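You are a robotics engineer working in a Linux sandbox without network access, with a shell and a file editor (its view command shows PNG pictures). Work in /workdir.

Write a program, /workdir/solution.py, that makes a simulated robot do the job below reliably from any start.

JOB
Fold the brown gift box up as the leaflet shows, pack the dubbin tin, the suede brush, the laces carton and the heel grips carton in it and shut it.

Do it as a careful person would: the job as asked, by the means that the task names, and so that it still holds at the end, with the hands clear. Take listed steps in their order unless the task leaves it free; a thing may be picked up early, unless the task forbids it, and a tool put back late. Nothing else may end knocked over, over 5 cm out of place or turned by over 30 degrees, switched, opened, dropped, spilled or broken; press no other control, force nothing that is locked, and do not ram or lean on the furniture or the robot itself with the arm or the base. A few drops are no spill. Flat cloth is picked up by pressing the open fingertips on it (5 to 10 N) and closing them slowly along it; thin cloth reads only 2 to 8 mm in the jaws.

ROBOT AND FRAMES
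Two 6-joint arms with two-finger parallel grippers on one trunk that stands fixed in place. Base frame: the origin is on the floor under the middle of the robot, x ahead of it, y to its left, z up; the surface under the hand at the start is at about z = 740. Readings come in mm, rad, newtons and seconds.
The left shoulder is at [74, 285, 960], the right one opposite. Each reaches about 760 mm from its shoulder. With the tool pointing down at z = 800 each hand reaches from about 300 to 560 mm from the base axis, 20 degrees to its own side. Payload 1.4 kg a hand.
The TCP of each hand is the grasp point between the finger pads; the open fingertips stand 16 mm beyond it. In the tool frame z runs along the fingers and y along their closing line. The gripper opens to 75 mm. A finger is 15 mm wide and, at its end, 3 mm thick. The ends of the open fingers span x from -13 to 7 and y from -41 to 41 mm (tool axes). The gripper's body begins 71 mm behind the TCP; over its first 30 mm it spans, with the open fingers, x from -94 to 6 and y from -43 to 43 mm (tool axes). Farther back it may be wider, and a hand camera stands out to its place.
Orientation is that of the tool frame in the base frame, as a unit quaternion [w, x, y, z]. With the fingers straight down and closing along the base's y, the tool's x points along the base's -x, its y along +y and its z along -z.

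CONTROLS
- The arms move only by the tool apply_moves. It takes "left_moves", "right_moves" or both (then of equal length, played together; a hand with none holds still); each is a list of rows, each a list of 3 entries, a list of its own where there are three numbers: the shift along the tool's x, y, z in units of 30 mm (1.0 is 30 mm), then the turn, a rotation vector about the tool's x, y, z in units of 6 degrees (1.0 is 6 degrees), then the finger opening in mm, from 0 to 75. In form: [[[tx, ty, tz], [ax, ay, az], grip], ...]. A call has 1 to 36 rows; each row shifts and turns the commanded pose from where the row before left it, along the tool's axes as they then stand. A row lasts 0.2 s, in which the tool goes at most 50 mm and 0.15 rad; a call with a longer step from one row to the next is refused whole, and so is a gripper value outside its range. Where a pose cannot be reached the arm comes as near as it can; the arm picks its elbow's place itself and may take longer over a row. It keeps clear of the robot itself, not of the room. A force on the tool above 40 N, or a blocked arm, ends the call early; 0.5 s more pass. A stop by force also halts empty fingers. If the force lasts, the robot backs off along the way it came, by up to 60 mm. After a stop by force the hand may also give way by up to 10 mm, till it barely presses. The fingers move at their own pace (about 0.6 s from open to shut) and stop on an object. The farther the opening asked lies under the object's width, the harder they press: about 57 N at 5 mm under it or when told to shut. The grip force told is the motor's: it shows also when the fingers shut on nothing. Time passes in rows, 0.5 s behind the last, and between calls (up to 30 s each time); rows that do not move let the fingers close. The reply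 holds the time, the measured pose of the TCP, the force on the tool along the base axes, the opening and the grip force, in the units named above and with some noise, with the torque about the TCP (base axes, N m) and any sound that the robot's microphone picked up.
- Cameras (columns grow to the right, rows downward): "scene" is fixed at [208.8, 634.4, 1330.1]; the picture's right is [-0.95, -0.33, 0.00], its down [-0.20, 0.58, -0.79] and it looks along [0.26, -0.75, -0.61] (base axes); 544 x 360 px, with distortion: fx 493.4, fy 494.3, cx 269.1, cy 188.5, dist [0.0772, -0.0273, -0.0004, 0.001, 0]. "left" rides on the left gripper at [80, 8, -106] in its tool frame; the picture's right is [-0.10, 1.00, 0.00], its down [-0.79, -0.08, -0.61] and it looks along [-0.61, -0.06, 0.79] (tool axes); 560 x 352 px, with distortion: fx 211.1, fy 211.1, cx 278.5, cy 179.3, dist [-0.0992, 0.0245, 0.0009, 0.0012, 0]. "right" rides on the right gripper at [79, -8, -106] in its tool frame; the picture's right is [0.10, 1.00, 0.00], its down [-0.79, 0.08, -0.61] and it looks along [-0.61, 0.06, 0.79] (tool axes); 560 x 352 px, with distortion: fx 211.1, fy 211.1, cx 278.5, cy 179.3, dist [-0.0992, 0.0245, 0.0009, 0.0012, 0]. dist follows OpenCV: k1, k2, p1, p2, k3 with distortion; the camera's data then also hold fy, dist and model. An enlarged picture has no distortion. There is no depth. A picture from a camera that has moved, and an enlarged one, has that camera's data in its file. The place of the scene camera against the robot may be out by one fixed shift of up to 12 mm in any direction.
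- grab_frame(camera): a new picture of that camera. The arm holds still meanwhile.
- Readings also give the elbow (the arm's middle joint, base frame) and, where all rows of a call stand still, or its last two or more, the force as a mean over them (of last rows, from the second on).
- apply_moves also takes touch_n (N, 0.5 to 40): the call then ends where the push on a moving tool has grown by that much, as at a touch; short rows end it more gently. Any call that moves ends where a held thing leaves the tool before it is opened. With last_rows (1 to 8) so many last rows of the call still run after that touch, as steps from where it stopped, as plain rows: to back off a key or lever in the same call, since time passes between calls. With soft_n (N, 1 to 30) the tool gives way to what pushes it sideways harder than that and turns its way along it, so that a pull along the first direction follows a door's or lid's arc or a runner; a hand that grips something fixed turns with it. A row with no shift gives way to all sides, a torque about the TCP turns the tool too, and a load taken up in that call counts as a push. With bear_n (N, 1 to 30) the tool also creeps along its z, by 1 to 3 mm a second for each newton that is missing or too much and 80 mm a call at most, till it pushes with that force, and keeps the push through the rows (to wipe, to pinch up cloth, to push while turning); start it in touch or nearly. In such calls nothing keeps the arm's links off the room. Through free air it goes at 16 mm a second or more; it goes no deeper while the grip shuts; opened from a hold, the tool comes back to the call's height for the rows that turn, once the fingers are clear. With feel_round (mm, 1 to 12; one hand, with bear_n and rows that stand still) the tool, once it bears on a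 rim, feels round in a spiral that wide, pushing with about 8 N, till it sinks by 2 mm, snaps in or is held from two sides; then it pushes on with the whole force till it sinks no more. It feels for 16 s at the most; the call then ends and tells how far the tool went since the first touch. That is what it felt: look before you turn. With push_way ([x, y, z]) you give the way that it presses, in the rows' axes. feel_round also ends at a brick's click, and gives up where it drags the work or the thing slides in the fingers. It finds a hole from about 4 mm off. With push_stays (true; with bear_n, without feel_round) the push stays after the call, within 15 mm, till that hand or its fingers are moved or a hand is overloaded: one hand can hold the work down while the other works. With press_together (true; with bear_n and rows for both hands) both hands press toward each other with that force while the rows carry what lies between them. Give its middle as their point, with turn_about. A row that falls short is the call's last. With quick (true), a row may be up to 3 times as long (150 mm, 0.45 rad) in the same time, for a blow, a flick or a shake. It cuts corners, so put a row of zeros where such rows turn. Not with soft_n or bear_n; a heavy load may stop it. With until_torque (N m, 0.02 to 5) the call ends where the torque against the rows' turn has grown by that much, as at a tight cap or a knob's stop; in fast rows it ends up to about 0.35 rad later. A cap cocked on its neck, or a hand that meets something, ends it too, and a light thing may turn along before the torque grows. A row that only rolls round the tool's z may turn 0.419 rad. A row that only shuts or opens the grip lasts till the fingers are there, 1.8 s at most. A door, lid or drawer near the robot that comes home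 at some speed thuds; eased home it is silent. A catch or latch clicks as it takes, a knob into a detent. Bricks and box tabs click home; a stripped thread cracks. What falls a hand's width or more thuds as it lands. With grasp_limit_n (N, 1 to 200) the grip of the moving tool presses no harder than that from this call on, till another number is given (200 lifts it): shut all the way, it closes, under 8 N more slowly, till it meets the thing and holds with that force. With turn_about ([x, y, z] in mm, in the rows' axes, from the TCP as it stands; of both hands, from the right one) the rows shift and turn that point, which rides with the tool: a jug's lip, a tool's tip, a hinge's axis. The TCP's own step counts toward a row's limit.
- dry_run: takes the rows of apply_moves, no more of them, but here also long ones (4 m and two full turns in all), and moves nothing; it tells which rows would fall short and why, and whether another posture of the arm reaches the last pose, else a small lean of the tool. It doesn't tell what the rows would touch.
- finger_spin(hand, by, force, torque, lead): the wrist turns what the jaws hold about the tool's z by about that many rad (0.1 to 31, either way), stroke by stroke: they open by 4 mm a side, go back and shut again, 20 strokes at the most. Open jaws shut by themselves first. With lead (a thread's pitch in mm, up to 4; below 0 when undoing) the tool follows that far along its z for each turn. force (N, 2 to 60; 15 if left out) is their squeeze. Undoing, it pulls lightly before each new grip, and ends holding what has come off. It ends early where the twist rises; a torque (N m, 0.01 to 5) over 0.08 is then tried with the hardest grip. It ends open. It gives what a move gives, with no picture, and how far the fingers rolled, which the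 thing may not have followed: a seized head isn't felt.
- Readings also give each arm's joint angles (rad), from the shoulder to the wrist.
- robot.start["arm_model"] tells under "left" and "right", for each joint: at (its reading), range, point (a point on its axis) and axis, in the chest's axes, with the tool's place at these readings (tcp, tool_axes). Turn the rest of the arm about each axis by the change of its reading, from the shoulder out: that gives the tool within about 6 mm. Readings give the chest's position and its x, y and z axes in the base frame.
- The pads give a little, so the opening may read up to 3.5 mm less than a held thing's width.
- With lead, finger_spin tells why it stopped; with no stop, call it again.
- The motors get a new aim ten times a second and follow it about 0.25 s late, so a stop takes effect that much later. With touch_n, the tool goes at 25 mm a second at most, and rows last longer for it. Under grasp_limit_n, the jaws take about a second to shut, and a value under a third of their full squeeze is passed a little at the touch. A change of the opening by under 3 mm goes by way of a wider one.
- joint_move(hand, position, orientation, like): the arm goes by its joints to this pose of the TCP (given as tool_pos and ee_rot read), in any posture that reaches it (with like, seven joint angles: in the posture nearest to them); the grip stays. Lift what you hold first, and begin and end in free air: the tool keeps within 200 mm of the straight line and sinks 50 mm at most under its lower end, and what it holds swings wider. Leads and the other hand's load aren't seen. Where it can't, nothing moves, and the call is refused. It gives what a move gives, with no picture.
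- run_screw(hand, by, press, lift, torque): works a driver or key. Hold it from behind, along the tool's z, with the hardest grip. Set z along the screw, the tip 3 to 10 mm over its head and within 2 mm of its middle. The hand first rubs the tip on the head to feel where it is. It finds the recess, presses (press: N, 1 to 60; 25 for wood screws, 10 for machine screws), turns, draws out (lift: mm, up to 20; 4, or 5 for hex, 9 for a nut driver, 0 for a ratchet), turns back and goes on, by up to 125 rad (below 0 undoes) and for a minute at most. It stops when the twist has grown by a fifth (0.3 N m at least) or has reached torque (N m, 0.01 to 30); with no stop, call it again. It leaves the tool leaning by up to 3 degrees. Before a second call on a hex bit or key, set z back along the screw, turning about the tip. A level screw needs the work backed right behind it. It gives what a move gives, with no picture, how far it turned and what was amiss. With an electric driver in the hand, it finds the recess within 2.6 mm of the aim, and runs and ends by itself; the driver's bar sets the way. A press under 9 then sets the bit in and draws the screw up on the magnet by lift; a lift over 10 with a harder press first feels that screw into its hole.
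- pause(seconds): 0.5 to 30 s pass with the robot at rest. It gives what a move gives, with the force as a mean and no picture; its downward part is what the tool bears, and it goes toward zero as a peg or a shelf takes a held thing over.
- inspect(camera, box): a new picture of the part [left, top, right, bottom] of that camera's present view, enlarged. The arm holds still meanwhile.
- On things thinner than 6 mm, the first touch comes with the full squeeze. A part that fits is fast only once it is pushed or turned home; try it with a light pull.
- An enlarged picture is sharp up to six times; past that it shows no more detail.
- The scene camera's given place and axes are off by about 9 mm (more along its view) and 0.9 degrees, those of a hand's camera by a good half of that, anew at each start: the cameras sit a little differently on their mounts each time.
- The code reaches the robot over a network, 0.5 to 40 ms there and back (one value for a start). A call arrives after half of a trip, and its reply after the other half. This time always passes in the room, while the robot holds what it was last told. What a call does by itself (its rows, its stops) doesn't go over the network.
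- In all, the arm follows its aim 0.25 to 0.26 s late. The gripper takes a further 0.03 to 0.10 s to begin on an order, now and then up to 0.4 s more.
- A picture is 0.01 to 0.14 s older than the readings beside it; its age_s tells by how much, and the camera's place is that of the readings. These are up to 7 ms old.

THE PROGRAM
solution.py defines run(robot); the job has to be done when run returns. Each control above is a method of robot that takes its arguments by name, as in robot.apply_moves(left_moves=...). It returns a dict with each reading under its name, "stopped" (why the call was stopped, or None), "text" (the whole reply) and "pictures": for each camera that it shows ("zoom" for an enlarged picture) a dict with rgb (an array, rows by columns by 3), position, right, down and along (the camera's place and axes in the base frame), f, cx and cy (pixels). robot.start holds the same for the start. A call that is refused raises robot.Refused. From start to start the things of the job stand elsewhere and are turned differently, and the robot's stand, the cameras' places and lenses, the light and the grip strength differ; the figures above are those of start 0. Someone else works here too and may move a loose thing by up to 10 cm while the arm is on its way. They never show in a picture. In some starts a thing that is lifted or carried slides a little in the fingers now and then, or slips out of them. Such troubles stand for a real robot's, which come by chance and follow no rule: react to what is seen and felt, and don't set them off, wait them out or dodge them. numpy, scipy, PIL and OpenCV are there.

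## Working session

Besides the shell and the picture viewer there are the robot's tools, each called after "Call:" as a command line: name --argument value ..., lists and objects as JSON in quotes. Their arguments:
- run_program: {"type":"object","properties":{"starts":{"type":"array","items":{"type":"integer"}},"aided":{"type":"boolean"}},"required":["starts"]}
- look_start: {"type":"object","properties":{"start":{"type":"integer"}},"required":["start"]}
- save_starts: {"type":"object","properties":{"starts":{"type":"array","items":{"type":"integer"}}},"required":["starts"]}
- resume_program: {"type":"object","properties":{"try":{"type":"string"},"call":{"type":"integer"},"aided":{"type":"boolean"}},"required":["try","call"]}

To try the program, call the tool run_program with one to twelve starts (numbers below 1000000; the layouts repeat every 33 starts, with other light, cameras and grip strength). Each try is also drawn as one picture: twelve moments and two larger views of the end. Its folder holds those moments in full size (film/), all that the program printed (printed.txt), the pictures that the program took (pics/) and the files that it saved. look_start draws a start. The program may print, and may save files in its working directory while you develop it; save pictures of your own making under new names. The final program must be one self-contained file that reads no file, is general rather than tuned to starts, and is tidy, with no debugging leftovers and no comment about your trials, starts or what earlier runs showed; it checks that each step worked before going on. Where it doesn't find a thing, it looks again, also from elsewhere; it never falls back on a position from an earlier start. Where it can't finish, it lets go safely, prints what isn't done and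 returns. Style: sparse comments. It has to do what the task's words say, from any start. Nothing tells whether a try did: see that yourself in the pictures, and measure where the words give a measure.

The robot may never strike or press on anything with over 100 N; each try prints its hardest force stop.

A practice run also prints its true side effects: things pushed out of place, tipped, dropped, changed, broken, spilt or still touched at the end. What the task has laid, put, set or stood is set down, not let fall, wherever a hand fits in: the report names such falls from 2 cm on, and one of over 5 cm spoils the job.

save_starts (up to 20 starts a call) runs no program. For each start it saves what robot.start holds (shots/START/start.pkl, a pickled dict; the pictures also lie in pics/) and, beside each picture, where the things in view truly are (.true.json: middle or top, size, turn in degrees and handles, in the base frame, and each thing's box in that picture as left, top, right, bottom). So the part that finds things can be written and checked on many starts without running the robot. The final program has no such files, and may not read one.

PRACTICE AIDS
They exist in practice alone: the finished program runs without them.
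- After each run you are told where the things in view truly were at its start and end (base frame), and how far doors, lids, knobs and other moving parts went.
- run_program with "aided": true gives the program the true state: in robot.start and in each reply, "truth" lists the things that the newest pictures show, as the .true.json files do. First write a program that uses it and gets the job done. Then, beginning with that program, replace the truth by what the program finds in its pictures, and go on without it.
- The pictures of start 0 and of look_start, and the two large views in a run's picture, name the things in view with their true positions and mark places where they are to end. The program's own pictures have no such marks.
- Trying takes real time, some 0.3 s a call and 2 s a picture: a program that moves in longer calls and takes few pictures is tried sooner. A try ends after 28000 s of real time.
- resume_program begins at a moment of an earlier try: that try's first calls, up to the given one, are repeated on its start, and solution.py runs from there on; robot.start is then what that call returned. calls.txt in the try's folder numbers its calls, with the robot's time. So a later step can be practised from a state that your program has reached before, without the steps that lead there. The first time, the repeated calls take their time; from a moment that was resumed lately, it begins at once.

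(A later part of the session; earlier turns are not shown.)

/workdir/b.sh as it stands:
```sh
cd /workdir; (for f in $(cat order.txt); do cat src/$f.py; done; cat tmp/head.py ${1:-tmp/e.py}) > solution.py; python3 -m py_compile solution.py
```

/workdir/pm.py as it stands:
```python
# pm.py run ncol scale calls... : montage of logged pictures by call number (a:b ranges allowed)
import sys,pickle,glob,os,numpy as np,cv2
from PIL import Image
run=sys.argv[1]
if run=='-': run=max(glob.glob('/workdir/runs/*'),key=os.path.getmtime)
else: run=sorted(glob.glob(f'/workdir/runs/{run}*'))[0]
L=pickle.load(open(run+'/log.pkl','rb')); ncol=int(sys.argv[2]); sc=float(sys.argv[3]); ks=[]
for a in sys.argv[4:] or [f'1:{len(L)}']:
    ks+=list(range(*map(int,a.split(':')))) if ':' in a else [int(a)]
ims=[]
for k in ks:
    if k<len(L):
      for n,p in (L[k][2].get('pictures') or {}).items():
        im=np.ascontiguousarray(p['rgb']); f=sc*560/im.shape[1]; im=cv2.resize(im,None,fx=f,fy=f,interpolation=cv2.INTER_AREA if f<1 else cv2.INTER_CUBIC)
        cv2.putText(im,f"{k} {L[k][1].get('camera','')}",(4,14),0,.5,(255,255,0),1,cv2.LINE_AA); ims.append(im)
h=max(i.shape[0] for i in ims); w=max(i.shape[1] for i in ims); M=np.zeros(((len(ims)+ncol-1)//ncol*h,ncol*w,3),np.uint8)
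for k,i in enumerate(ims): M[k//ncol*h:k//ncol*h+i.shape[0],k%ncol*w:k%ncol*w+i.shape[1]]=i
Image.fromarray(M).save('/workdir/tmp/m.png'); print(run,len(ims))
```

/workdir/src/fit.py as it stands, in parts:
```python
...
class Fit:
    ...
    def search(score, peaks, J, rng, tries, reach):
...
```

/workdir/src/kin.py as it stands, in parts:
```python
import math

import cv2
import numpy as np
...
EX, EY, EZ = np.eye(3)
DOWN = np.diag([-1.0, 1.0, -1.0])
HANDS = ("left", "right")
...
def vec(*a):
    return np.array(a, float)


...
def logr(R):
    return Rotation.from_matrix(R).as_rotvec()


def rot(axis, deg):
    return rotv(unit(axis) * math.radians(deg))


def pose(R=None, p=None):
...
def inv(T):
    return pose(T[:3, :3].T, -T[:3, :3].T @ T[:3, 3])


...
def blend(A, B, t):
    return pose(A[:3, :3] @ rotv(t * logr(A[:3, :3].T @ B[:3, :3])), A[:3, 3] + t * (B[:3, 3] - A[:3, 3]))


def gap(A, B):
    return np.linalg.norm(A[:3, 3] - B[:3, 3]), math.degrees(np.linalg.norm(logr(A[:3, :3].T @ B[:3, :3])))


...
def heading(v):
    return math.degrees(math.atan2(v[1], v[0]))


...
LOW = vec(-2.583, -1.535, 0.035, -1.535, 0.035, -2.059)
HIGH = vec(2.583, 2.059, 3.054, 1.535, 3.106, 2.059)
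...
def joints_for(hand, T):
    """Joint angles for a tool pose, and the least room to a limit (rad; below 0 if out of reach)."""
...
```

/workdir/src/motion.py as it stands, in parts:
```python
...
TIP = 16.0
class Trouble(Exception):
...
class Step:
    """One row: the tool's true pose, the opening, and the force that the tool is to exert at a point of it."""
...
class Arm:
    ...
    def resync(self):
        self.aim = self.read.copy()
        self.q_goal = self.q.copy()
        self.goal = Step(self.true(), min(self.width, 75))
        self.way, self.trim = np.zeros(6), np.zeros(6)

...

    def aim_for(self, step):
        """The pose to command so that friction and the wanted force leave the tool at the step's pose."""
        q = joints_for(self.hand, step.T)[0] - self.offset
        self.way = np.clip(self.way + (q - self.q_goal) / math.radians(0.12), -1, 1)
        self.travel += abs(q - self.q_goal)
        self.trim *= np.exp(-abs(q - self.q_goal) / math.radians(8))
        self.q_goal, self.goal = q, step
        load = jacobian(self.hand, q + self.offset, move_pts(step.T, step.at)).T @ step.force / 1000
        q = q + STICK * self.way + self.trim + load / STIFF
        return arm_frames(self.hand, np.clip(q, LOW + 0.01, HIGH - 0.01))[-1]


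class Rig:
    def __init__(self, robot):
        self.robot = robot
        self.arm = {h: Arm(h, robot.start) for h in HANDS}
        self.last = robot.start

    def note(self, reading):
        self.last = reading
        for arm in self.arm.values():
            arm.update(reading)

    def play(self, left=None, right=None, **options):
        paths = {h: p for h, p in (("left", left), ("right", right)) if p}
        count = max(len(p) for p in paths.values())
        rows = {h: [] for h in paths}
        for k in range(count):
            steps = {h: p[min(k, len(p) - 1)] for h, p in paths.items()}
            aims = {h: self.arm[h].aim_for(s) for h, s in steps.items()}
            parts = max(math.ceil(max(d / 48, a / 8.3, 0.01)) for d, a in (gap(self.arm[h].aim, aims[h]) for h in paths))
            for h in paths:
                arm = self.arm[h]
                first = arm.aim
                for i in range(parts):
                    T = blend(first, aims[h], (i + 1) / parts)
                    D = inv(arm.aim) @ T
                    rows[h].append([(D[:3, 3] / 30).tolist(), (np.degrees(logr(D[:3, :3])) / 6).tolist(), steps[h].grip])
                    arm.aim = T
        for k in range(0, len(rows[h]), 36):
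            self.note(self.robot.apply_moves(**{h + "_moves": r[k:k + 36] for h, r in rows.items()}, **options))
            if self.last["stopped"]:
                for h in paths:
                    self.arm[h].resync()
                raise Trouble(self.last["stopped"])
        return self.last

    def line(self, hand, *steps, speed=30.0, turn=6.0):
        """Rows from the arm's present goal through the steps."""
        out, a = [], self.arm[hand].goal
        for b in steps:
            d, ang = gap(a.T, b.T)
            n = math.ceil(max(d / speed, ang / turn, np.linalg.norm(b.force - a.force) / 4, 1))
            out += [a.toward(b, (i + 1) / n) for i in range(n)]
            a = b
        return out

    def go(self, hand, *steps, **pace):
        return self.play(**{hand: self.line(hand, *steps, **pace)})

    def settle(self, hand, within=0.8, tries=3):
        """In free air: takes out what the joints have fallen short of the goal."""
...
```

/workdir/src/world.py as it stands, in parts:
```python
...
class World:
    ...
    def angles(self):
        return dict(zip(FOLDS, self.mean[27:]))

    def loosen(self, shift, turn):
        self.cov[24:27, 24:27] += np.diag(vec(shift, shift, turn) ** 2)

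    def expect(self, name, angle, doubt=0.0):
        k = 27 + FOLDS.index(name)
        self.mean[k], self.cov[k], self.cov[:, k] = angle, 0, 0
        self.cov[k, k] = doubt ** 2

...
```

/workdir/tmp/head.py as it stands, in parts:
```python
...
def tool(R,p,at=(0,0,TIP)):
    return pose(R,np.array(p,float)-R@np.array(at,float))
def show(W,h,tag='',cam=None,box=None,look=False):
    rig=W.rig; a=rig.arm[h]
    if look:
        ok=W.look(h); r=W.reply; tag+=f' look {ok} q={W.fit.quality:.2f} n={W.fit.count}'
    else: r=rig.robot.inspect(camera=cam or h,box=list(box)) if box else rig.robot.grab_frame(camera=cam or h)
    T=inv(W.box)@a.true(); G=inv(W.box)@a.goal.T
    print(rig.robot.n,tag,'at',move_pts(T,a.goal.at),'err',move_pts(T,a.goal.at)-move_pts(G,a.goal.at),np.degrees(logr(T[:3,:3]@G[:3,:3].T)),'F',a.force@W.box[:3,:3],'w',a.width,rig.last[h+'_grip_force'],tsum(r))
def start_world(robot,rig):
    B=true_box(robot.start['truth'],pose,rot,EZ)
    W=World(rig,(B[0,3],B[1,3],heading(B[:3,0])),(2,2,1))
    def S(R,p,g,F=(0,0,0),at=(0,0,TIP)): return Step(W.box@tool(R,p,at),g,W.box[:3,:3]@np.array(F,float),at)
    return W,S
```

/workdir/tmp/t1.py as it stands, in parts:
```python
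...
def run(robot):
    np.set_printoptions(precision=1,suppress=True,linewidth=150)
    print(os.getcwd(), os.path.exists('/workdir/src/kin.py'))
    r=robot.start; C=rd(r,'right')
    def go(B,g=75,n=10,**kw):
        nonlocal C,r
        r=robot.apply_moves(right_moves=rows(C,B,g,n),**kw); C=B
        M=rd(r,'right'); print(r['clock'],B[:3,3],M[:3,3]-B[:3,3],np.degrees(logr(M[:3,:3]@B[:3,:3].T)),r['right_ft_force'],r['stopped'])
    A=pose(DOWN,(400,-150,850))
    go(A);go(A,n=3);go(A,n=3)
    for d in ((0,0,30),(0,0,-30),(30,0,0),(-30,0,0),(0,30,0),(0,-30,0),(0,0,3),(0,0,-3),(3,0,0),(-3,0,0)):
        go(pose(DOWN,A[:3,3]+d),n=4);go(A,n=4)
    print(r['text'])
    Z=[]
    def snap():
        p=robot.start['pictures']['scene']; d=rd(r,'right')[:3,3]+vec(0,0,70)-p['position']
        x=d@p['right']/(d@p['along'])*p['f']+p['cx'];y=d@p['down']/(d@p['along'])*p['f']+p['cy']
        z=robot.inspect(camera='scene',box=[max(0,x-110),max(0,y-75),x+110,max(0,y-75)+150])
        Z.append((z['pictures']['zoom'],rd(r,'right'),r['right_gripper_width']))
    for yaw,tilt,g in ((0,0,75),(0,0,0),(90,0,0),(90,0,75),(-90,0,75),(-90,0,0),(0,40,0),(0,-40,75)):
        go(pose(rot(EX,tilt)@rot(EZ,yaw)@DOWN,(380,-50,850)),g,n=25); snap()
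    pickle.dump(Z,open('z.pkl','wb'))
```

View /workdir/tmp/m.png

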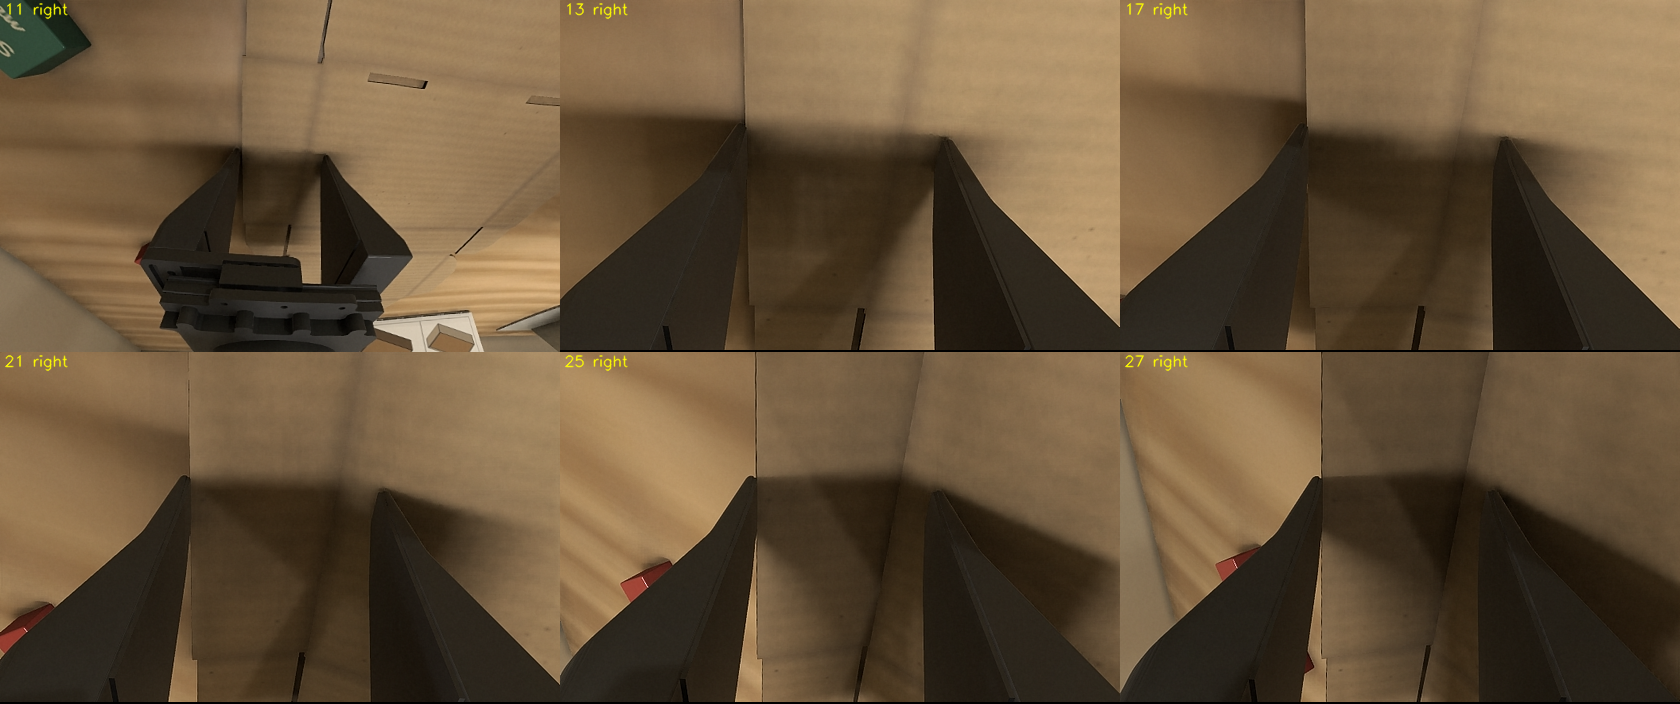

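```bash
cd /workdir
python3 - <<'E'
s=open('/workdir/src/motion.py').read()
old=s[s.index("    def play("):s.index("    def line(")]
new='''    def play(self, left=None, right=None, **options):
        paths = {h: p for h, p in (("left", left), ("right", right)) if p}
        count = max(len(p) for p in paths.values())
        rows, origin = {h: [] for h in paths}, []
        for k in range(count):
            steps = {h: p[min(k, len(p) - 1)] for h, p in paths.items()}
            aims = {h: self.arm[h].aim_for(s) for h, s in steps.items()}
            parts = max(math.ceil(max(d / 48, a / 8.3, 0.01)) for d, a in (gap(self.arm[h].aim, aims[h]) for h in paths))
            origin += [k] * parts
            for h in paths:
                arm = self.arm[h]
                first = arm.aim
                for i in range(parts):
                    T = blend(first, aims[h], (i + 1) / parts)
                    D = inv(arm.aim) @ T
                    rows[h].append([(D[:3, 3] / 30).tolist(), (np.degrees(logr(D[:3, :3])) / 6).tolist(), steps[h].grip])
                    arm.aim = T
        for k in range(0, len(origin), 36):
            self.note(self.robot.apply_moves(**{h + "_moves": r[k:k + 36] for h, r in rows.items()}, **options))
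            why = self.last["stopped"]
            if why:
                for h in paths:
                    self.arm[h].resync()
                if "left the tool" not in why:
                    raise Trouble(why)
                self.slips += 1
                done = origin[min(k + int(re.search(r"row (\\d+)", self.last["text"]).group(1)), len(origin)) - 1]
                return self.play(**{h: p[min(done, len(p) - 1):] for h, p in paths.items()}, **options)
        return self.last

'''
s=s.replace(old,new).replace("        self.last = robot.start\n","        self.last = robot.start\n        self.slips = 0\n")
open('/workdir/src/motion.py','w').write(s)
s=open('/workdir/src/kin.py').read().replace("import math\n","import math\nimport re\n");open('/workdir/src/kin.py','w').write(s)
import pickle
L=pickle.load(open('/workdir/runs/013_start4/log.pkl','rb')); print(L[-1][2]['text']); print(L[-1][2]['stopped'])
E
cat > tmp/e.py <<'E'
def tang(robot,name,cam='right'):
    r=robot.grab_frame(camera=cam)
    return [t['now'] for t in r['truth'] if t['name']=='brown gift box '+name][0]
def exp(robot,rig):
    W,S=start_world(robot,rig)
    h='right'
    rig.play(left=rig.line('left',S(DOWN,(-30,200,200),75)),right=rig.line(h,S(DOWN,(0,-60,130),75)))
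    show(W,h,'high',look=True)
    inner,press,squeeze=8,22,10
    w=41.1+inner+6; at=(0,w/2,TIP); y0=-101.5+inner+3
    rig.go(h,S(DOWN,(0,y0,30),w,at=at)); show(W,h,'near',look=True)
    R0=rot(EX,2)@DOWN
    rig.go(h,S(R0,(0,y0,10),w,at=at),speed=8); rig.settle(h); show(W,h,'nearer',look=True)
    rig.go(h,S(R0,(0,y0,3),w,at=at),S(R0,(0,y0,3),w,(0,0,-press),at=at),speed=3)
    rig.play(right=[S(R0,(0,y0,3),0,(0,0,-press),at=at)]*3,grasp_limit_n=squeeze)
    at=(0,rig.arm[h].width/2,TIP)
    rig.go(h,S(rot(EX,-42)@DOWN,(0,y0,3),0,(0,0,-press),at=(0,24,TIP)),turn=3); show(W,h,'up')
    for a in(-30,-20,-10,0):
        rig.go(h,S(rot(EX,a)@DOWN,(0,y0-3,3),0,(0,0,-8),at=(0,rig.arm[h].width/2-2,TIP)),turn=3); show(W,h,f'back {a}')
    rig.go(h,S(DOWN,(0,-101.5,5),0,(0,0,0)),speed=3); show(W,h,f'pinch')
    def P(th,g,d=5,F=(0,0,0)): 
        R=rot(EX,90-th); return S(R@DOWN,vec(0,-101.5,1.5)+R@vec(0,0,d),g,F)
    for th,hold in((90,0),(90,15),(120,0),(145,0),(145,15)):
        rig.play(right=rig.line(h,P(th,0),turn=4),grasp_limit_n=20); show(W,h,f'fold {th}')
        if hold: robot.pause(seconds=hold)
        rig.go(h,P(max(th-45,60),0),turn=4); rig.go(h,*[P(max(th-45,60),50,14)]*3); show(W,h,f'free {th}')
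        a=tang(robot,'right side'); robot.pause(seconds=10); print('rest',a,tang(robot,'right side'))
        rig.go(h,P(a,50),turn=4); rig.play(right=[P(a,0)]*4)
    rig.go(h,P(90,0),*[P(90,50)]*3,P(90,50,80))
E
sh b.sh
```

```text
clock: 26.1
left_tool_pos: [345.0, 159.3, 949.7]
left_ee_rot: [0.005, 0.015, 1.0, 0.007]
left_ft_force: [-0.6, 1.2, 0.4]
left_ft_torque: [0.0, 0.01, -0.07]
left_gripper_width: 75.0
left_grip_force: 0.1
left_joint angles: [0.415, 0.333, 0.0, 1.555, 1.251, 1.587, 0.382]
left_elbow: [157.2, 257.1, 1210.0]
right_tool_pos: [362.2, -139.9, 770.4]
right_ee_rot: [-0.017, -0.007, 0.921, -0.389]
right_ft_force: [2.9, 2.1, 0.4]
right_ft_torque: [-0.04, 0.02, 0.06]
right_gripper_width: 31.7
right_grip_force: 0.0
right_joint angles: [0.674, 1.182, 0.0, 1.1, 1.45, 2.147, 0.836]
right_elbow: [266.0, -135.1, 1060.0]
right joints allow a turn about the tool's z of: [1.222, -2.967]
chest position: [0.0, 0.1, 960.1]
chest axes: [[1.0, 0.0, 0.0], [0.0, 1.0, 0.0], [0.0, 0.0, 1.0]]
stopped in row 2 (right hand): the held thing left the tool; the commanded pose is now the measured one
stopped in row 2 (right hand): the held thing left the tool; the commanded pose is now the measured one
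```

Call:
run_program --starts '[4]' --aided true

```text
start 4: the program ran to its end; ended at 123 s after 57 calls; force stops 1, the hardest at 64 N; side effects: none; picture: runs/014_start4/film.png
truly, at the start (base frame, mm): brown gift box middle [369.0, -44.0, 741.0], turned -91.0 degrees; dubbin tin middle [432.0, 230.0, 751.0], turned 20.0 degrees; brown gift box inside top [370.0, -44.0, 743.0], turned -91.0 degrees; suede brush middle [327.0, 188.0, 753.0], turned 8.0 degrees; laces carton middle [494.0, -262.0, 749.0], turned 38.0 degrees; heel grips carton middle [277.0, -295.0, 749.0], turned 24.0 degrees; brown gift box right front ear middle [275.0, -165.0, 741.0], turned to -0.0 degrees (shut 90.0, open 0.0); brown gift box right side middle [366.0, -168.0, 741.0], turned to 0.0 degrees (shut 90.0, open 0.0); brown gift box front wall middle [279.0, -43.0, 741.0], turned to -0.0 degrees (shut 90.0, open 0.0); brown gift box wall top middle [255.0, -42.0, 741.0], turned to -0.0 degrees (shut 90.0, open 0.0); brown gift box inner wall middle [230.0, -41.0, 741.0], turned to 0.0 degrees (shut 90.0, open 0.0); brown gift box left front ear middle [280.0, 80.0, 741.0], turned to -0.0 degrees (shut 90.0, open 0.0); brown gift box right back ear middle [455.0, -169.0, 741.0], turned to 0.0 degrees (shut 90.0, open 0.0); brown gift box left side middle [371.0, 79.0, 741.0], turned to 0.0 degrees (shut 90.0, open 0.0); brown gift box back wall middle [458.0, -46.0, 741.0], turned to -0.0 degrees (shut 90.0, open 0.0); brown gift box left back ear middle [460.0, 77.0, 741.0], turned to 0.0 degrees (shut 90.0, open 0.0)
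truly, at the end (base frame, mm): brown gift box middle [368.0, 35.0, 742.0], turned -90.0 degrees; dubbin tin middle [432.0, 230.0, 751.0], turned 20.0 degrees; brown gift box inside top [370.0, 35.0, 743.0], turned -90.0 degrees; suede brush middle [328.0, 192.0, 753.0], turned 3.0 degrees; laces carton middle [494.0, -262.0, 749.0], turned 38.0 degrees; heel grips carton middle [277.0, -295.0, 749.0], turned 24.0 degrees; brown gift box right side middle [367.0, -88.0, 748.0], turned to 16.7 degrees (shut 90.0, open 0.0); brown gift box right back ear middle [456.0, -88.0, 748.0], turned to 0.1 degrees (shut 90.0, open 0.0); brown gift box right front ear middle [276.0, -87.0, 748.0], turned to -0.0 degrees (shut 90.0, open 0.0); brown gift box back wall middle [458.0, 34.0, 742.0], turned to 0.0 degrees (shut 90.0, open 0.0); brown gift box front wall middle [279.0, 35.0, 742.0], turned to 0.0 degrees (shut 90.0, open 0.0); brown gift box wall top middle [254.0, 35.0, 742.0], turned to -0.0 degrees (shut 90.0, open 0.0); brown gift box left side middle [369.0, 158.0, 742.0], turned to 0.1 degrees (shut 90.0, open 0.0); brown gift box inner wall middle [230.0, 36.0, 742.0], turned to -0.0 degrees (shut 90.0, open 0.0); brown gift box left front ear middle [278.0, 158.0, 742.0], turned to 0.3 degrees (shut 90.0, open 0.0); brown gift box left back ear middle [458.0, 157.0, 742.0], turned to 0.1 degrees (shut 90.0, open 0.0)
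truly, parts that move: brown gift box right front ear turns from 90 (shut) to 0 (open) degrees: -0 at the start, -0 to -0 on the way, -0 at the end; brown gift box right side turns from 90 (shut) to 0 (open) degrees: 0 at the start, 0 to 52.9 on the way, 16.7 at the end; brown gift box front wall turns from 90 (shut) to 0 (open) degrees: -0 at the start, -0 to 0.4 on the way, 0 at the end; brown gift box wall top turns from 90 (shut) to 0 (open) degrees: -0 at the start, -0 to -0 on the way, -0 at the end; brown gift box inner wall turns from 90 (shut) to 0 (open) degrees: 0 at the start, 0 to 0 on the way, -0 at the end; brown gift box left front ear turns from 90 (shut) to 0 (open) degrees: -0 at the start, -0 to 0.3 on the way, 0.3 at the end; brown gift box right back ear turns from 90 (shut) to 0 (open) degrees: 0 at the start, 0 to 0.1 on the way, 0.1 at the end; brown gift box left side turns from 90 (shut) to 0 (open) degrees: 0 at the start, 0 to 0.1 on the way, 0.1 at the end
mount right [  77.7   -9.6 -108. ] 0.6556446552276611
2 high look True q=0.57 n=259 at [  4.5 -62.8 125.6] err [ 2.4 -1.6 -2.8] [-0.6 -0.5 -1.2] F [-5.4 -5.2 -2. ] w 75.0 0.1 box[369, -44, 741]y-1t0
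4 near look True q=0.51 n=178 at [ -0.8 -87.6  26.6] err [-2.2  0.8 -4.4] [0.6 0.4 0.8] F [-0.1  0.4  2.8] w 55.2 0.1 box[369, -44, 741]y-1t0
9 nearer look True q=0.48 n=171 at [ -1.9 -91.6   9.4] err [-1.4 -1.1 -0.3] [-0.3  0.4 -0.1] F [ 5.8  2.5 -2.4] w 55.2 0.0 box[369, -44, 741]y-1t0
13 up at [ -3.5 -88.7   0.2] err [-3.5  1.8 -2.8] [ 0.2  0.3 -0.6] F [-4.5 -5.4 23. ] w 44.7 5.5 box[369, -45, 741]y-1t0 Rs=53
15 back -30 at [ -2.4 -98.3   2.8] err [-2.4 -4.8 -0.2] [-0.7  0.9 -0. ] F [3.6 3.6 7.2] w 38.9 9.6 box[369, -43, 741]y-1t0 Rs=33
17 back -20 at [  -2.8 -101.1    3.8] err [-2.8 -7.6  0.8] [-1.6  0.7  0.6] F [4.2 2.  7.3] w 38.9 9.3 box[369, -43, 741]y-1t0 Rs=24
19 back -10 at [  -2.6 -101.9    2.7] err [-2.6 -8.4 -0.3] [-1.8  0.7  0.7] F [4.4 2.5 6.6] w 38.6 7.8 box[369, -43, 742]y-1t0 Rs=14
21 back 0 at [  -2.7 -102.6    1.3] err [-2.7 -9.1 -1.7] [-1.9 -0.1  0.9] F [4.6 1.2 5.7] w 38.6 7.6 box[369, -43, 746]y-1t3 Rs=7 bw=1
24 pinch at [  -1.5 -106.6    6.4] err [-1.5 -5.1  1.4] [-0.1  0.4  0.8] F [-3.7 -2.6  4.4] w 26.5 6.1 box[371, -25, 741]y-2t0 Rs=19
26 fold 90 at [  -0.7 -105.    13.3] err [-0.7 -3.5  6.8] [0.1 0.2 1.6] F [ 2.  -1.7  2. ] w 17.2 16.9 box[368, -22, 741]y0t0 Rs=29
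29 free 90 at [  -9.4 -108.9   13.9] err [-9.4 -0.4  0.3] [1.3 1.2 2. ] F [ 2.   1.1 -4.3] w 50.4 0.0 box[365, -18, 741]y2t0 Rs=22
rest 21.6 21.6
37 fold 90 at [ -3.9 -98.6   5.6] err [-3.9  2.9 -0.9] [ 2.   0.6 -0.3] F [-5.7 -3.2  1.8] w 0.0 39.6 box[366, 1, 742]y1t0 Rs=19
41 free 90 at [  -9.5 -102.9   14.2] err [-9.5  5.6  0.5] [3.8 1.2 1.5] F [ 4.1  1.5 -4.7] w 50.2 0.1 box[368, 30, 741]y-1t0 Rs=20
rest 20.4 20.4
48 fold 120 at [ -2.3 -95.7   3.9] err [-2.3  3.3 -2. ] [ 2.5 -0.3 -0.1] F [-5.4 -6.1  2.4] w 0.0 13.8 box[368, 30, 741]y-1t0 Rs=20
51 free 120 at [ -11.5 -100.6   13.9] err [-11.5   4.5  -1.1] [3.4 1.5 1.5] F [ 2.1  1.3 -2.7] w 49.8 0.1 box[368, 30, 741]y-1t0 Rs=20
rest 20.4 20.4
TROUBLE stopped in row 32 (right hand): the force on the tool passed its limit at 64 N (the readings are from after the stop); the commanded pose is now the measured one
```

```bash
cd /workdir; cat > tmp/e.py <<'E'
def tang(robot,name,cam='right'):
    r=robot.grab_frame(camera=cam)
    return [t['now'] for t in r['truth'] if t['name']=='brown gift box '+name][0]
def exp(robot,rig):
    W,S=start_world(robot,rig)
    h='right'; N=('side',-1)
    rig.play(left=rig.line('left',S(DOWN,(-30,250,250),75)),right=rig.line(h,S(DOWN,(0,-60,130),75)))
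    show(W,h,'high',look=True)
    inner,press,squeeze=24,22,10
    w=41.1+inner+7; at=(0,w/2,TIP); y0=-101.5+inner+3
    rig.go(h,S(DOWN,(0,y0,30),w,at=at)); show(W,h,'near',look=True)
    R0=rot(EX,2)@DOWN
    rig.go(h,S(R0,(0,y0,10),w,at=at),speed=8); rig.settle(h)
    rig.go(h,S(R0,(0,y0,3),w,at=at),S(R0,(0,y0,3),w,(0,0,-press),at=at),speed=3)
    rig.play(right=[S(R0,(0,y0,3),0,(0,0,-press),at=at)]*3,grasp_limit_n=squeeze)
    w=rig.arm[h].width; a0=w-41.1
    path=[]
    for th in range(5,86,5):
        c=vec(a0+41.1*math.cos(math.radians(th)),41.1*math.sin(math.radians(th)))
        path.append(S(rot(EX,-heading(c))@DOWN,(0,-101.5+a0,3),0,(0,0,-press),at=(0,np.linalg.norm(c)/2,TIP)))
    rig.play(right=path); show(W,h,'up')
    g=path[-1]; rig.play(right=[Step(g.T,75,(0,0,-3),g.at)]*3); rig.go(h,S(rot(EX,-20)@DOWN,(0,-110,70),75),S(rot(EX,20)@DOWN,(0,-125,60),45))
    def P(th,g,d=5,F=(0,0,0)): 
        R=rot(EX,90-th); return S(R@DOWN,vec(0,-101.5,1.5)+R@vec(0,0,d),g,F)
    guess=45
    for th,hold in((90,0),(90,15),(120,0),(140,0),(140,15),(0,0)):
        W.loosen(4,2); W.expect(N,guess,10); show(W,h,'free',look=True); a=W.angles[N]; print('angle',a)
        robot.pause(seconds=10); print('later',tang(robot,'right side'))
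        if not th: break
        b=max(a,60)
        rig.go(h,P(b,45,55),P(b,45,22),speed=12); rig.play(right=[P(b,0,22)]*2+[P(b,0,16)]*3,grasp_limit_n=30); show(W,h,'pinched')
        rig.go(h,P(th,0,16,(0,0,-3)),turn=4); show(W,h,f'fold {th}')
        if hold: robot.pause(seconds=hold)
        guess=th*.6; rig.go(h,P(max(guess,60),0,16),turn=4); rig.go(h,*[P(max(guess,60),45,20)]*3,P(max(guess,60),45,60))
E
sh b.sh
```

```text
(no output)
```

Call:
run_program --starts '[4]' --aided true

```text
start 4: the program ran to its end; ended at 20 s after 11 calls; force stops 1, the hardest at 47 N; side effects: gift is still touched; picture: runs/015_start4/film.png
truly, at the start (base frame, mm): brown gift box middle [369.0, -44.0, 741.0], turned -91.0 degrees; dubbin tin middle [432.0, 230.0, 751.0], turned 20.0 degrees; brown gift box inside top [370.0, -44.0, 743.0], turned -91.0 degrees; suede brush middle [327.0, 188.0, 753.0], turned 8.0 degrees; laces carton middle [494.0, -262.0, 749.0], turned 38.0 degrees; heel grips carton middle [277.0, -295.0, 749.0], turned 24.0 degrees; brown gift box right front ear middle [275.0, -165.0, 741.0], turned to -0.0 degrees (shut 90.0, open 0.0); brown gift box right side middle [366.0, -168.0, 741.0], turned to 0.0 degrees (shut 90.0, open 0.0); brown gift box front wall middle [279.0, -43.0, 741.0], turned to -0.0 degrees (shut 90.0, open 0.0); brown gift box wall top middle [255.0, -42.0, 741.0], turned to -0.0 degrees (shut 90.0, open 0.0); brown gift box inner wall middle [230.0, -41.0, 741.0], turned to 0.0 degrees (shut 90.0, open 0.0); brown gift box left front ear middle [280.0, 80.0, 741.0], turned to -0.0 degrees (shut 90.0, open 0.0); brown gift box right back ear middle [455.0, -169.0, 741.0], turned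 to 0.0 degrees (shut 90.0, open 0.0); brown gift box left side middle [371.0, 79.0, 741.0], turned to 0.0 degrees (shut 90.0, open 0.0); brown gift box back wall middle [458.0, -46.0, 741.0], turned to -0.0 degrees (shut 90.0, open 0.0); brown gift box left back ear middle [460.0, 77.0, 741.0], turned to 0.0 degrees (shut 90.0, open 0.0)
truly, at the end (base frame, mm): brown gift box middle [371.0, -44.0, 741.0], turned -91.0 degrees; dubbin tin middle [432.0, 230.0, 751.0], turned 20.0 degrees; brown gift box inside top [373.0, -44.0, 743.0], turned -91.0 degrees; suede brush middle [327.0, 188.0, 753.0], turned 8.0 degrees; laces carton middle [494.0, -262.0, 749.0], turned 38.0 degrees; heel grips carton middle [277.0, -295.0, 749.0], turned 24.0 degrees; brown gift box right side middle [369.0, -166.0, 750.0], turned to 22.6 degrees (shut 90.0, open 0.0); brown gift box right back ear middle [458.0, -167.0, 750.0], turned to 0.1 degrees (shut 90.0, open 0.0); brown gift box right front ear middle [278.0, -164.0, 750.0], turned to 0.0 degrees (shut 90.0, open 0.0); brown gift box back wall middle [461.0, -46.0, 742.0], turned to 0.2 degrees (shut 90.0, open 0.0); brown gift box front wall middle [282.0, -42.0, 742.0], turned to 0.5 degrees (shut 90.0, open 0.0); brown gift box wall top middle [257.0, -42.0, 742.0], turned to -0.0 degrees (shut 90.0, open 0.0); brown gift box inner wall middle [233.0, -41.0, 742.0], turned to -0.0 degrees (shut 90.0, open 0.0); brown gift box right lid wing middle [545.0, -160.0, 742.0], turned to 0.1 degrees (shut 90.0, open 0.0); brown gift box lid middle [545.0, -47.0, 742.0], turned to -0.2 degrees (shut 90.0, open 0.0); brown gift box left side middle [374.0, 79.0, 742.0], turned to 0.1 degrees (shut 90.0, open 0.0)
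truly, parts that move: brown gift box right front ear turns from 90 (shut) to 0 (open) degrees: -0 at the start, -0 to -0 on the way, 0 at the end; brown gift box right side turns from 90 (shut) to 0 (open) degrees: 0 at the start, 0 to 22.6 on the way, 22.6 at the end; brown gift box front wall turns from 90 (shut) to 0 (open) degrees: -0 at the start, -0 to 0.5 on the way, 0.5 at the end; brown gift box wall top turns from 90 (shut) to 0 (open) degrees: -0 at the start, -0 to -0 on the way, -0 at the end; brown gift box inner wall turns from 90 (shut) to 0 (open) degrees: 0 at the start, 0 to 0 on the way, -0 at the end; brown gift box left front ear turns from 90 (shut) to 0 (open) degrees: -0 at the start, -0 to -0 on the way, -0 at the end; brown gift box right back ear turns from 90 (shut) to 0 (open) degrees: 0 at the start, 0 to 0.1 on the way, 0.1 at the end; brown gift box left side turns from 90 (shut) to 0 (open) degrees: 0 at the start, 0 to 0.1 on the way, 0.1 at the end
mount right [  77.6   -9.8 -108. ] 0.6553875803947449
2 high look True q=0.58 n=256 at [  7.2 -61.2 125.6] err [ 5.   0.1 -2.8] [-0.5 -0.8 -1.1] F [-5.6 -5.3 -1.2] w 75.0 0.1 box[369, -44, 741]y-1t0
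4 near look True q=0.47 n=175 at [  0.4 -72.2  27.1] err [-0.7  1.2 -4.3] [0.6 0.3 1.1] F [ 0.9 -0.2  2.1] w 72.0 0.1 box[369, -44, 741]y-1t0
TROUBLE stopped in row 17 (right hand): the force on the tool passed its limit at 47 N (the readings are from after the stop); the commanded pose is now the measured one
```

```bash
cd /workdir; cat > tmp/q.py <<'E'
from lib import *
run=max(glob.glob('/workdir/runs/*'),key=os.path.getmtime)
L=pickle.load(open(run+'/log.pkl','rb'))
for k in map(int,sys.argv[1:]):
    print(k,L[k][0],{a:(len(b) if isinstance(b,list) else b) for a,b in L[k][1].items()}); print(L[k][2]['text'])
E
./py tmp/q.py 10 11 | grep -v "^left\|chest"; ls runs/015_start4/film
```

```text
10 apply_moves {'right_moves': 3, 'grasp_limit_n': 10}
clock: 15.6
right_tool_pos: [362.4, -155.6, 754.5]
right_ee_rot: [-0.004, -0.013, 1.0, 0.016]
right_ft_force: [-0.5, -0.5, 24.3]
right_mean force: [0.05, -0.08, 23.87]
right_ft_torque: [0.56, -0.03, 0.06]
right_gripper_width: 68.9
right_grip_force: 8.1
right_joint angles: [0.384, 0.689, 0.0, 1.859, 0.59, 1.539, 0.356]
right_elbow: [234.0, -230.1, 1164.1]
right joints allow a turn about the tool's z of: [1.745, -2.443]
11 apply_moves {'right_moves': 17}
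clock: 19.7
right_tool_pos: [374.5, -112.0, 769.2]
right_ee_rot: [0.005, -0.01, 0.92, -0.391]
right_ft_force: [-7.4, -6.8, 16.1]
right_ft_torque: [1.32, -1.23, -0.06]
right_gripper_width: 37.2
right_grip_force: 0.1
right_joint angles: [0.716, 1.299, 0.0, 0.855, 1.573, 2.159, 0.874]
right_elbow: [267.0, -119.9, 1030.9]
right joints allow a turn about the tool's z of: [0.0, 0.0]
stops so far: 1, the hardest at 47 N
stopped in row 17 (right hand): the force on the tool passed its limit at 47 N (the readings are from after the stop); the commanded pose is now the measured one
00_0s.png
01_0s.png
02_5s.png
03_5s.png
04_5s.png
05_5s.png
06_16s.png
07_16s.png
08_16s.png
09_16s.png
10_20s.png
11_20s.png
```

View /workdir/runs/015_start4/film.png

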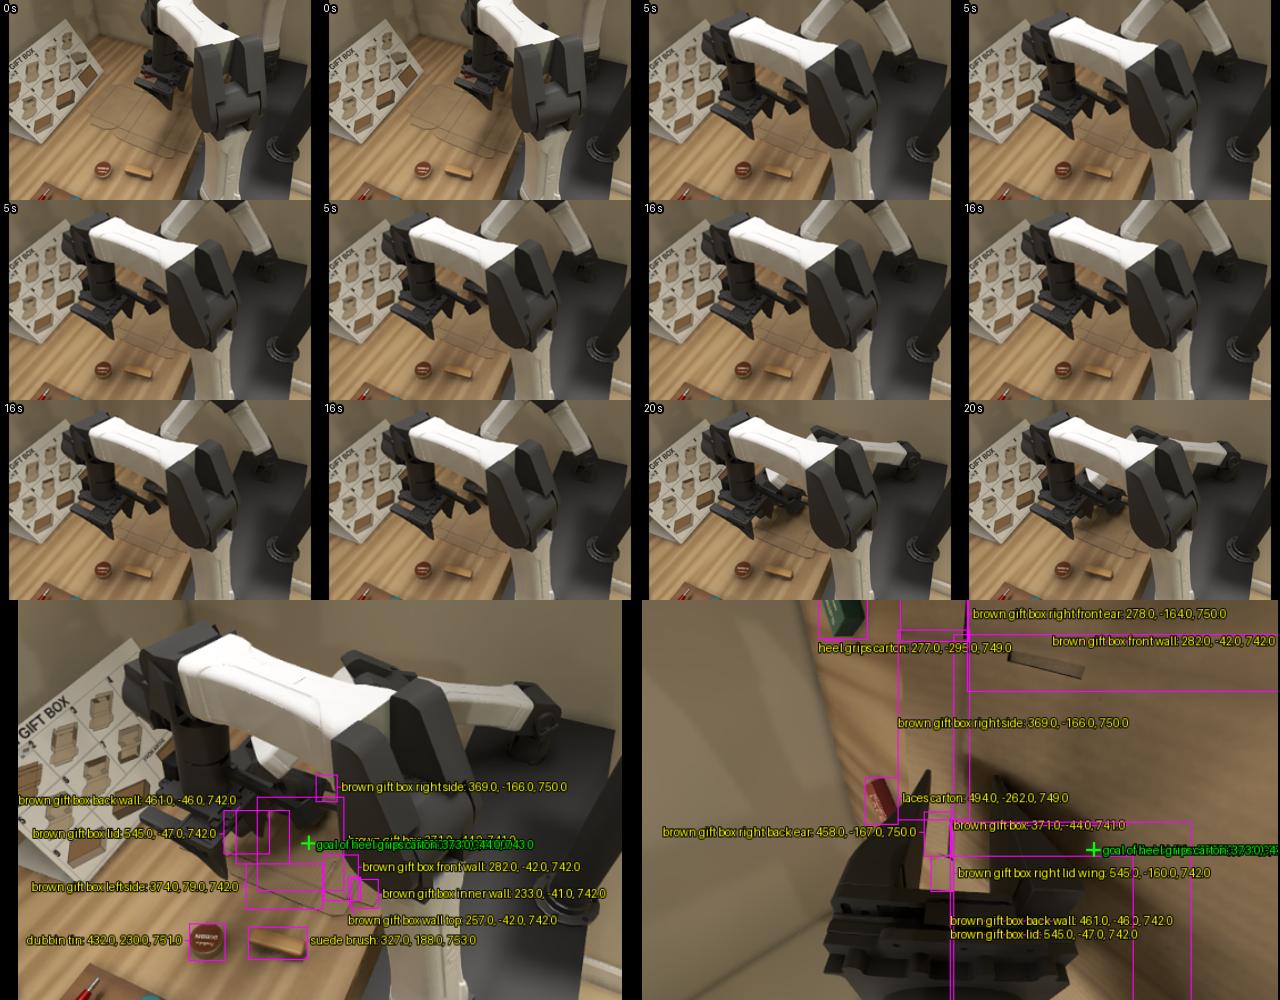

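```bash
cd /workdir; python3 - <<'E'
s=open('src/motion.py').read()
s=s.replace("""        count = max(len(p) for p in paths.values())
""","""        count = max(len(p) for p in paths.values())
        for h, path in paths.items():
            if min(self.arm[h].room(s.T) for s in path) < -0.005:
                raise Trouble(f"the {h} hand cannot reach")
""")
s=s.replace("""    def aim_for(self, step):""","""    def room(self, T):
        \"\"\"How far the joints stay from their limits at a true pose of the tool.\"\"\"
        q, room = joints_for(self.hand, T)
        q = q - self.offset
        return min(room + 0.05, (q - LOW).min(), (HIGH - q).min())

    def aim_for(self, step):""")
open('src/motion.py','w').write(s)
s=open('tmp/e.py').read()
s=s.replace("h='right'; N","h='left'; N").replace("cam='right'","cam='left'")
s=s.replace("rig.play(left=rig.line('left',S(DOWN,(-30,250,250),75)),right=rig.line(h,S(DOWN,(0,-60,130),75)))","rig.go('right',S(DOWN,(-30,-330,250),75)); rig.go(h,S(DOWN,(0,-60,130),75))")
s=s.replace("inner,press,squeeze=24,22,10","inner,press,squeeze=10,24,10").replace("rig.play(right=","rig.play(left=").replace("range(5,86,5)","range(4,73,4)").replace("guess=45","guess=35")
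open('tmp/e.py','w').write(s)
E
sh b.sh; cat > tmp/r.py <<'E'
from lib import *
for h in HANDS:
  for p in((369,-145,745),(369,57,745),(300,-44,745),(440,-44,745),(600,-44,745)):
    out=[]
    for ax,Z in((EX,0),(EY,90)):
        best=[]
        for z in (Z,Z+180):
            ok=[a for a in range(-80,81,5) if joints_for(h,pose(rot(ax,a)@rot(EZ,z)@DOWN,p+rot(ax,a)@vec(0,0,16)))[1]>0.03]
            best.append((min(ok),max(ok)) if ok else None)
        out.append(best)
    print(h,p,out)
E
./py tmp/r.py
```

```text
left (369, -145, 745) [[(-80, -15), (-80, -60)], [None, (-80, -25)]]
left (369, 57, 745) [[(-80, 30), None], [(25, 35), (-80, 25)]]
left (300, -44, 745) [[(-75, 20), (-65, 25)], [None, (-80, 25)]]
left (440, -44, 745) [[(-80, -10), (-80, -80)], [(-80, -70), (-80, -5)]]
left (600, -44, 745) [[None, None], [(-80, -50), (-80, -45)]]
right (369, -145, 745) [[(-45, 80), None], [(-65, 35), (-55, 35)]]
right (369, 57, 745) [[(-5, 80), (70, 75)], [(-80, 5), (-80, -80)]]
right (300, -44, 745) [[(-35, 80), (-40, -30)], [(-80, 35), (40, 45)]]
right (440, -44, 745) [[(-10, 80), None], [(-80, 10), (-70, 20)]]
right (600, -44, 745) [[None, None], [(-80, -25), (-80, -15)]]
```

```bash
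cd /workdir; python3 - <<'E'
s=open('tmp/e.py').read()
s=s.replace("h='left'; N","h='right'; N").replace("cam='left'","cam='right'")
s=s.replace("rig.go('right',S(DOWN,(-30,-330,250),75));","rig.go('left',Step(pose(DOWN,(300,250,980)),75));").replace("rig.play(left=","rig.play(right=")
open('tmp/e.py','w').write(s)
E
sh b.sh
```

```text
(no output)
```

Call:
run_program --starts '[0]' --aided true

```text
start 0: the program ran to its end; ended at 182 s after 70 calls; force stops 0; side effects: none; picture: runs/016_start0/film.png
truly, at the start (base frame, mm): brown gift box middle [367.0, -118.0, 741.0], turned -68.0 degrees; dubbin tin middle [206.0, 142.0, 751.0], turned -173.0 degrees; brown gift box inside top [369.0, -118.0, 743.0], turned -68.0 degrees; suede brush middle [353.0, 160.0, 753.0], turned -151.0 degrees; laces carton middle [397.0, -375.0, 749.0], turned -166.0 degrees; heel grips carton middle [220.0, -340.0, 749.0], turned -87.0 degrees; brown gift box left side middle [321.0, -4.0, 741.0], turned to 0.0 degrees (shut 90.0, open 0.0); brown gift box left front ear middle [237.0, -39.0, 741.0], turned to -0.0 degrees (shut 90.0, open 0.0); brown gift box left back ear middle [404.0, 29.0, 741.0], turned to 0.0 degrees (shut 90.0, open 0.0); brown gift box right front ear middle [329.0, -267.0, 741.0], turned to -0.0 degrees (shut 90.0, open 0.0); brown gift box right side middle [414.0, -233.0, 741.0], turned to 0.0 degrees (shut 90.0, open 0.0); brown gift box front wall middle [285.0, -152.0, 741.0], turned to -0.0 degrees (shut 90.0, open 0.0); brown gift box wall top middle [262.0, -161.0, 741.0], turned to -0.0 degrees (shut 90.0, open 0.0); brown gift box inner wall middle [239.0, -170.0, 741.0], turned to 0.0 degrees (shut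 90.0, open 0.0); brown gift box left lid wing middle [488.0, 52.0, 741.0], turned to 0.0 degrees (shut 90.0, open 0.0); brown gift box back wall middle [450.0, -85.0, 741.0], turned to -0.0 degrees (shut 90.0, open 0.0)
truly, at the end (base frame, mm): brown gift box middle [366.0, -121.0, 741.0], turned -68.0 degrees; dubbin tin middle [206.0, 142.0, 751.0], turned -173.0 degrees; brown gift box inside top [368.0, -120.0, 743.0], turned -68.0 degrees; suede brush middle [353.0, 160.0, 753.0], turned -151.0 degrees; laces carton middle [397.0, -375.0, 749.0], turned -166.0 degrees; heel grips carton middle [220.0, -340.0, 749.0], turned -87.0 degrees; brown gift box right side middle [412.0, -235.0, 742.0], turned to 0.7 degrees (shut 90.0, open 0.0); brown gift box right front ear middle [327.0, -269.0, 742.0], turned to -0.0 degrees (shut 90.0, open 0.0); brown gift box right back ear middle [494.0, -202.0, 742.0], turned to 0.1 degrees (shut 90.0, open 0.0); brown gift box front wall middle [283.0, -154.0, 742.0], turned to 0.1 degrees (shut 90.0, open 0.0); brown gift box back wall middle [449.0, -88.0, 741.0], turned to -0.0 degrees (shut 90.0, open 0.0); brown gift box wall top middle [260.0, -163.0, 742.0], turned to -0.0 degrees (shut 90.0, open 0.0); brown gift box inner wall middle [238.0, -172.0, 742.0], turned to -0.0 degrees (shut 90.0, open 0.0); brown gift box right lid wing middle [572.0, -161.0, 742.0], turned to 0.0 degrees (shut 90.0, open 0.0); brown gift box lid middle [528.0, -57.0, 742.0], turned to 0.0 degrees (shut 90.0, open 0.0); brown gift box left side middle [321.0, -6.0, 741.0], turned to -0.0 degrees (shut 90.0, open 0.0)
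truly, parts that move: brown gift box left side turns from 90 (shut) to 0 (open) degrees: 0 at the start, 0 to 0 on the way, -0 at the end; brown gift box left front ear turns from 90 (shut) to 0 (open) degrees: -0 at the start, -0 to -0 on the way, -0 at the end; brown gift box left back ear turns from 90 (shut) to 0 (open) degrees: 0 at the start, 0 to 0 on the way, 0 at the end; brown gift box right front ear turns from 90 (shut) to 0 (open) degrees: -0 at the start, -0 to -0 on the way, -0 at the end; brown gift box right side turns from 90 (shut) to 0 (open) degrees: 0 at the start, 0 to 0.7 on the way, 0.7 at the end; brown gift box front wall turns from 90 (shut) to 0 (open) degrees: -0 at the start, -0 to 0.1 on the way, 0.1 at the end; brown gift box wall top turns from 90 (shut) to 0 (open) degrees: -0 at the start, -0 to -0 on the way, -0 at the end; brown gift box inner wall turns from 90 (shut) to 0 (open) degrees: 0 at the start, 0 to 0 on the way, -0 at the end
w 0.0 0.1 box[369, -120, 741]y22t0 Rs=1
16 free look True q=0.45 n=281 at [   5.  -130.2   57. ] err [-2.3  1.3  1.1] [0.7 0.4 0.9] F [-8.9  4.3  1.6] w 45.0 0.1 box[364, -118, 741]y21t0 Rs=1
angle 33.32605896661167
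later 0.7
21 pinched at [   2.5 -109.5   15.5] err [2.5 0.  0.2] [ 0.1 -0.6 -1.2] F [-0.3 -0.7  2.4] w 0.0 31.4 box[364, -118, 741]y21t0 Rs=1
23 fold 90 at [ -1.9 -99.8   8.5] err [-1.9  1.7 -9. ] [ 0.4 -0.  -0.8] F [ 7.6 -1.3 -2.7] w 0.0 30.7 box[364, -118, 741]y21t0 Rs=1
26 free look True q=0.49 n=254 at [  -0.1 -131.1   48.8] err [-0.1 -2.  -2.8] [-0.6 -0.3  0.6] F [ 1.   1.1 -2.2] w 44.8 0.0 box[364, -118, 741]y21t0 Rs=1
angle 57.5588823967415
later 0.7
31 pinched at [   2.2 -108.3   13.7] err [ 2.2  1.2 -1.6] [ 0.2 -0.3 -1.2] F [ 0.7 -1.2  2.8] w 0.0 24.8 box[364, -118, 741]y21t0 Rs=1
33 fold 90 at [ -2.3 -99.5   7.7] err [-2.3  2.  -9.8] [ 0.4  0.1 -0.6] F [ 7.6 -1.9 -2.4] w 0.0 24.9 box[364, -118, 741]y21t0 Rs=1
37 free look True q=0.49 n=254 at [   0.4 -133.4   53. ] err [-1.4 -0.7 -1.8] [-0.6 -0.1  0.6] F [-1.4  0.1 -3.1] w 44.6 0.1 box[364, -118, 741]y21t0 Rs=1
angle 57.578427971076664
later 0.7
42 pinched at [   3.2 -108.4   14.6] err [ 3.2  1.1 -0.7] [ 0.1 -0.4 -1.5] F [ 0.5 -1.4  2.2] w 0.0 43.9 box[364, -118, 741]y21t0 Rs=1
44 fold 120 at [ -4.4 -88.1   8.3] err [-4.4  5.4 -7.1] [ 1.8  0.5 -0.8] F [-9.2 -2.2  1.7] w 0.0 43.7 box[364, -118, 741]y21t0 Rs=1
47 free look True q=0.44 n=250 at [  -0.5 -116.3   55.2] err [ 1.8  1.2 -0.8] [ 0.3 -0.5  0.6] F [-1.   0.6 -3.1] w 45.2 0.0 box[364, -119, 741]y21t0 Rs=1
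angle 69.30358811433801
later 0.7
52 pinched at [   2.9 -105.3   16.3] err [ 2.9  1.8 -0.2] [ 0.4 -0.6 -1.1] F [-0.7 -1.2  2.5] w 0.0 30.9 box[364, -119, 741]y21t0 Rs=1
54 fold 140 at [ -0.9 -85.8   7.1] err [-0.9  3.4 -4.7] [ 1.4 -0.5 -0.6] F [-7.  -3.5  4.2] w 0.0 30.6 box[364, -119, 741]y21t0 Rs=1
57 free look True q=0.47 n=234 at [   1.3 -105.1   61.2] err [2.8 2.5 0.6] [ 0.7 -0.4  1. ] F [-0.7  0.7 -2.3] w 45.5 0.0 box[365, -120, 741]y21t0 Rs=1
angle 79.26156917379696
later 0.7
62 pinched at [   3.1 -101.9   15.5] err [ 3.1  2.6 -1.8] [ 0.7 -0.7 -1.2] F [ 0.9 -0.2  3.1] w 0.0 20.2 box[365, -120, 741]y21t0 Rs=1
64 fold 140 at [ -0.6 -87.4   6.7] err [-0.6  1.9 -5. ] [ 1.3 -0.3 -0.5] F [-6.4 -4.4  4.6] w 0.0 20.3 box[365, -120, 741]y21t0 Rs=1
68 free look True q=0.47 n=234 at [   1.2 -105.4   60.8] err [2.7 1.4 0.3] [ 0.6 -0.5  1. ] F [-0.5  0.9 -2.5] w 44.6 0.0 box[366, -121, 741]y22t0 Rs=1
angle 79.12246881776764
later 0.7
```

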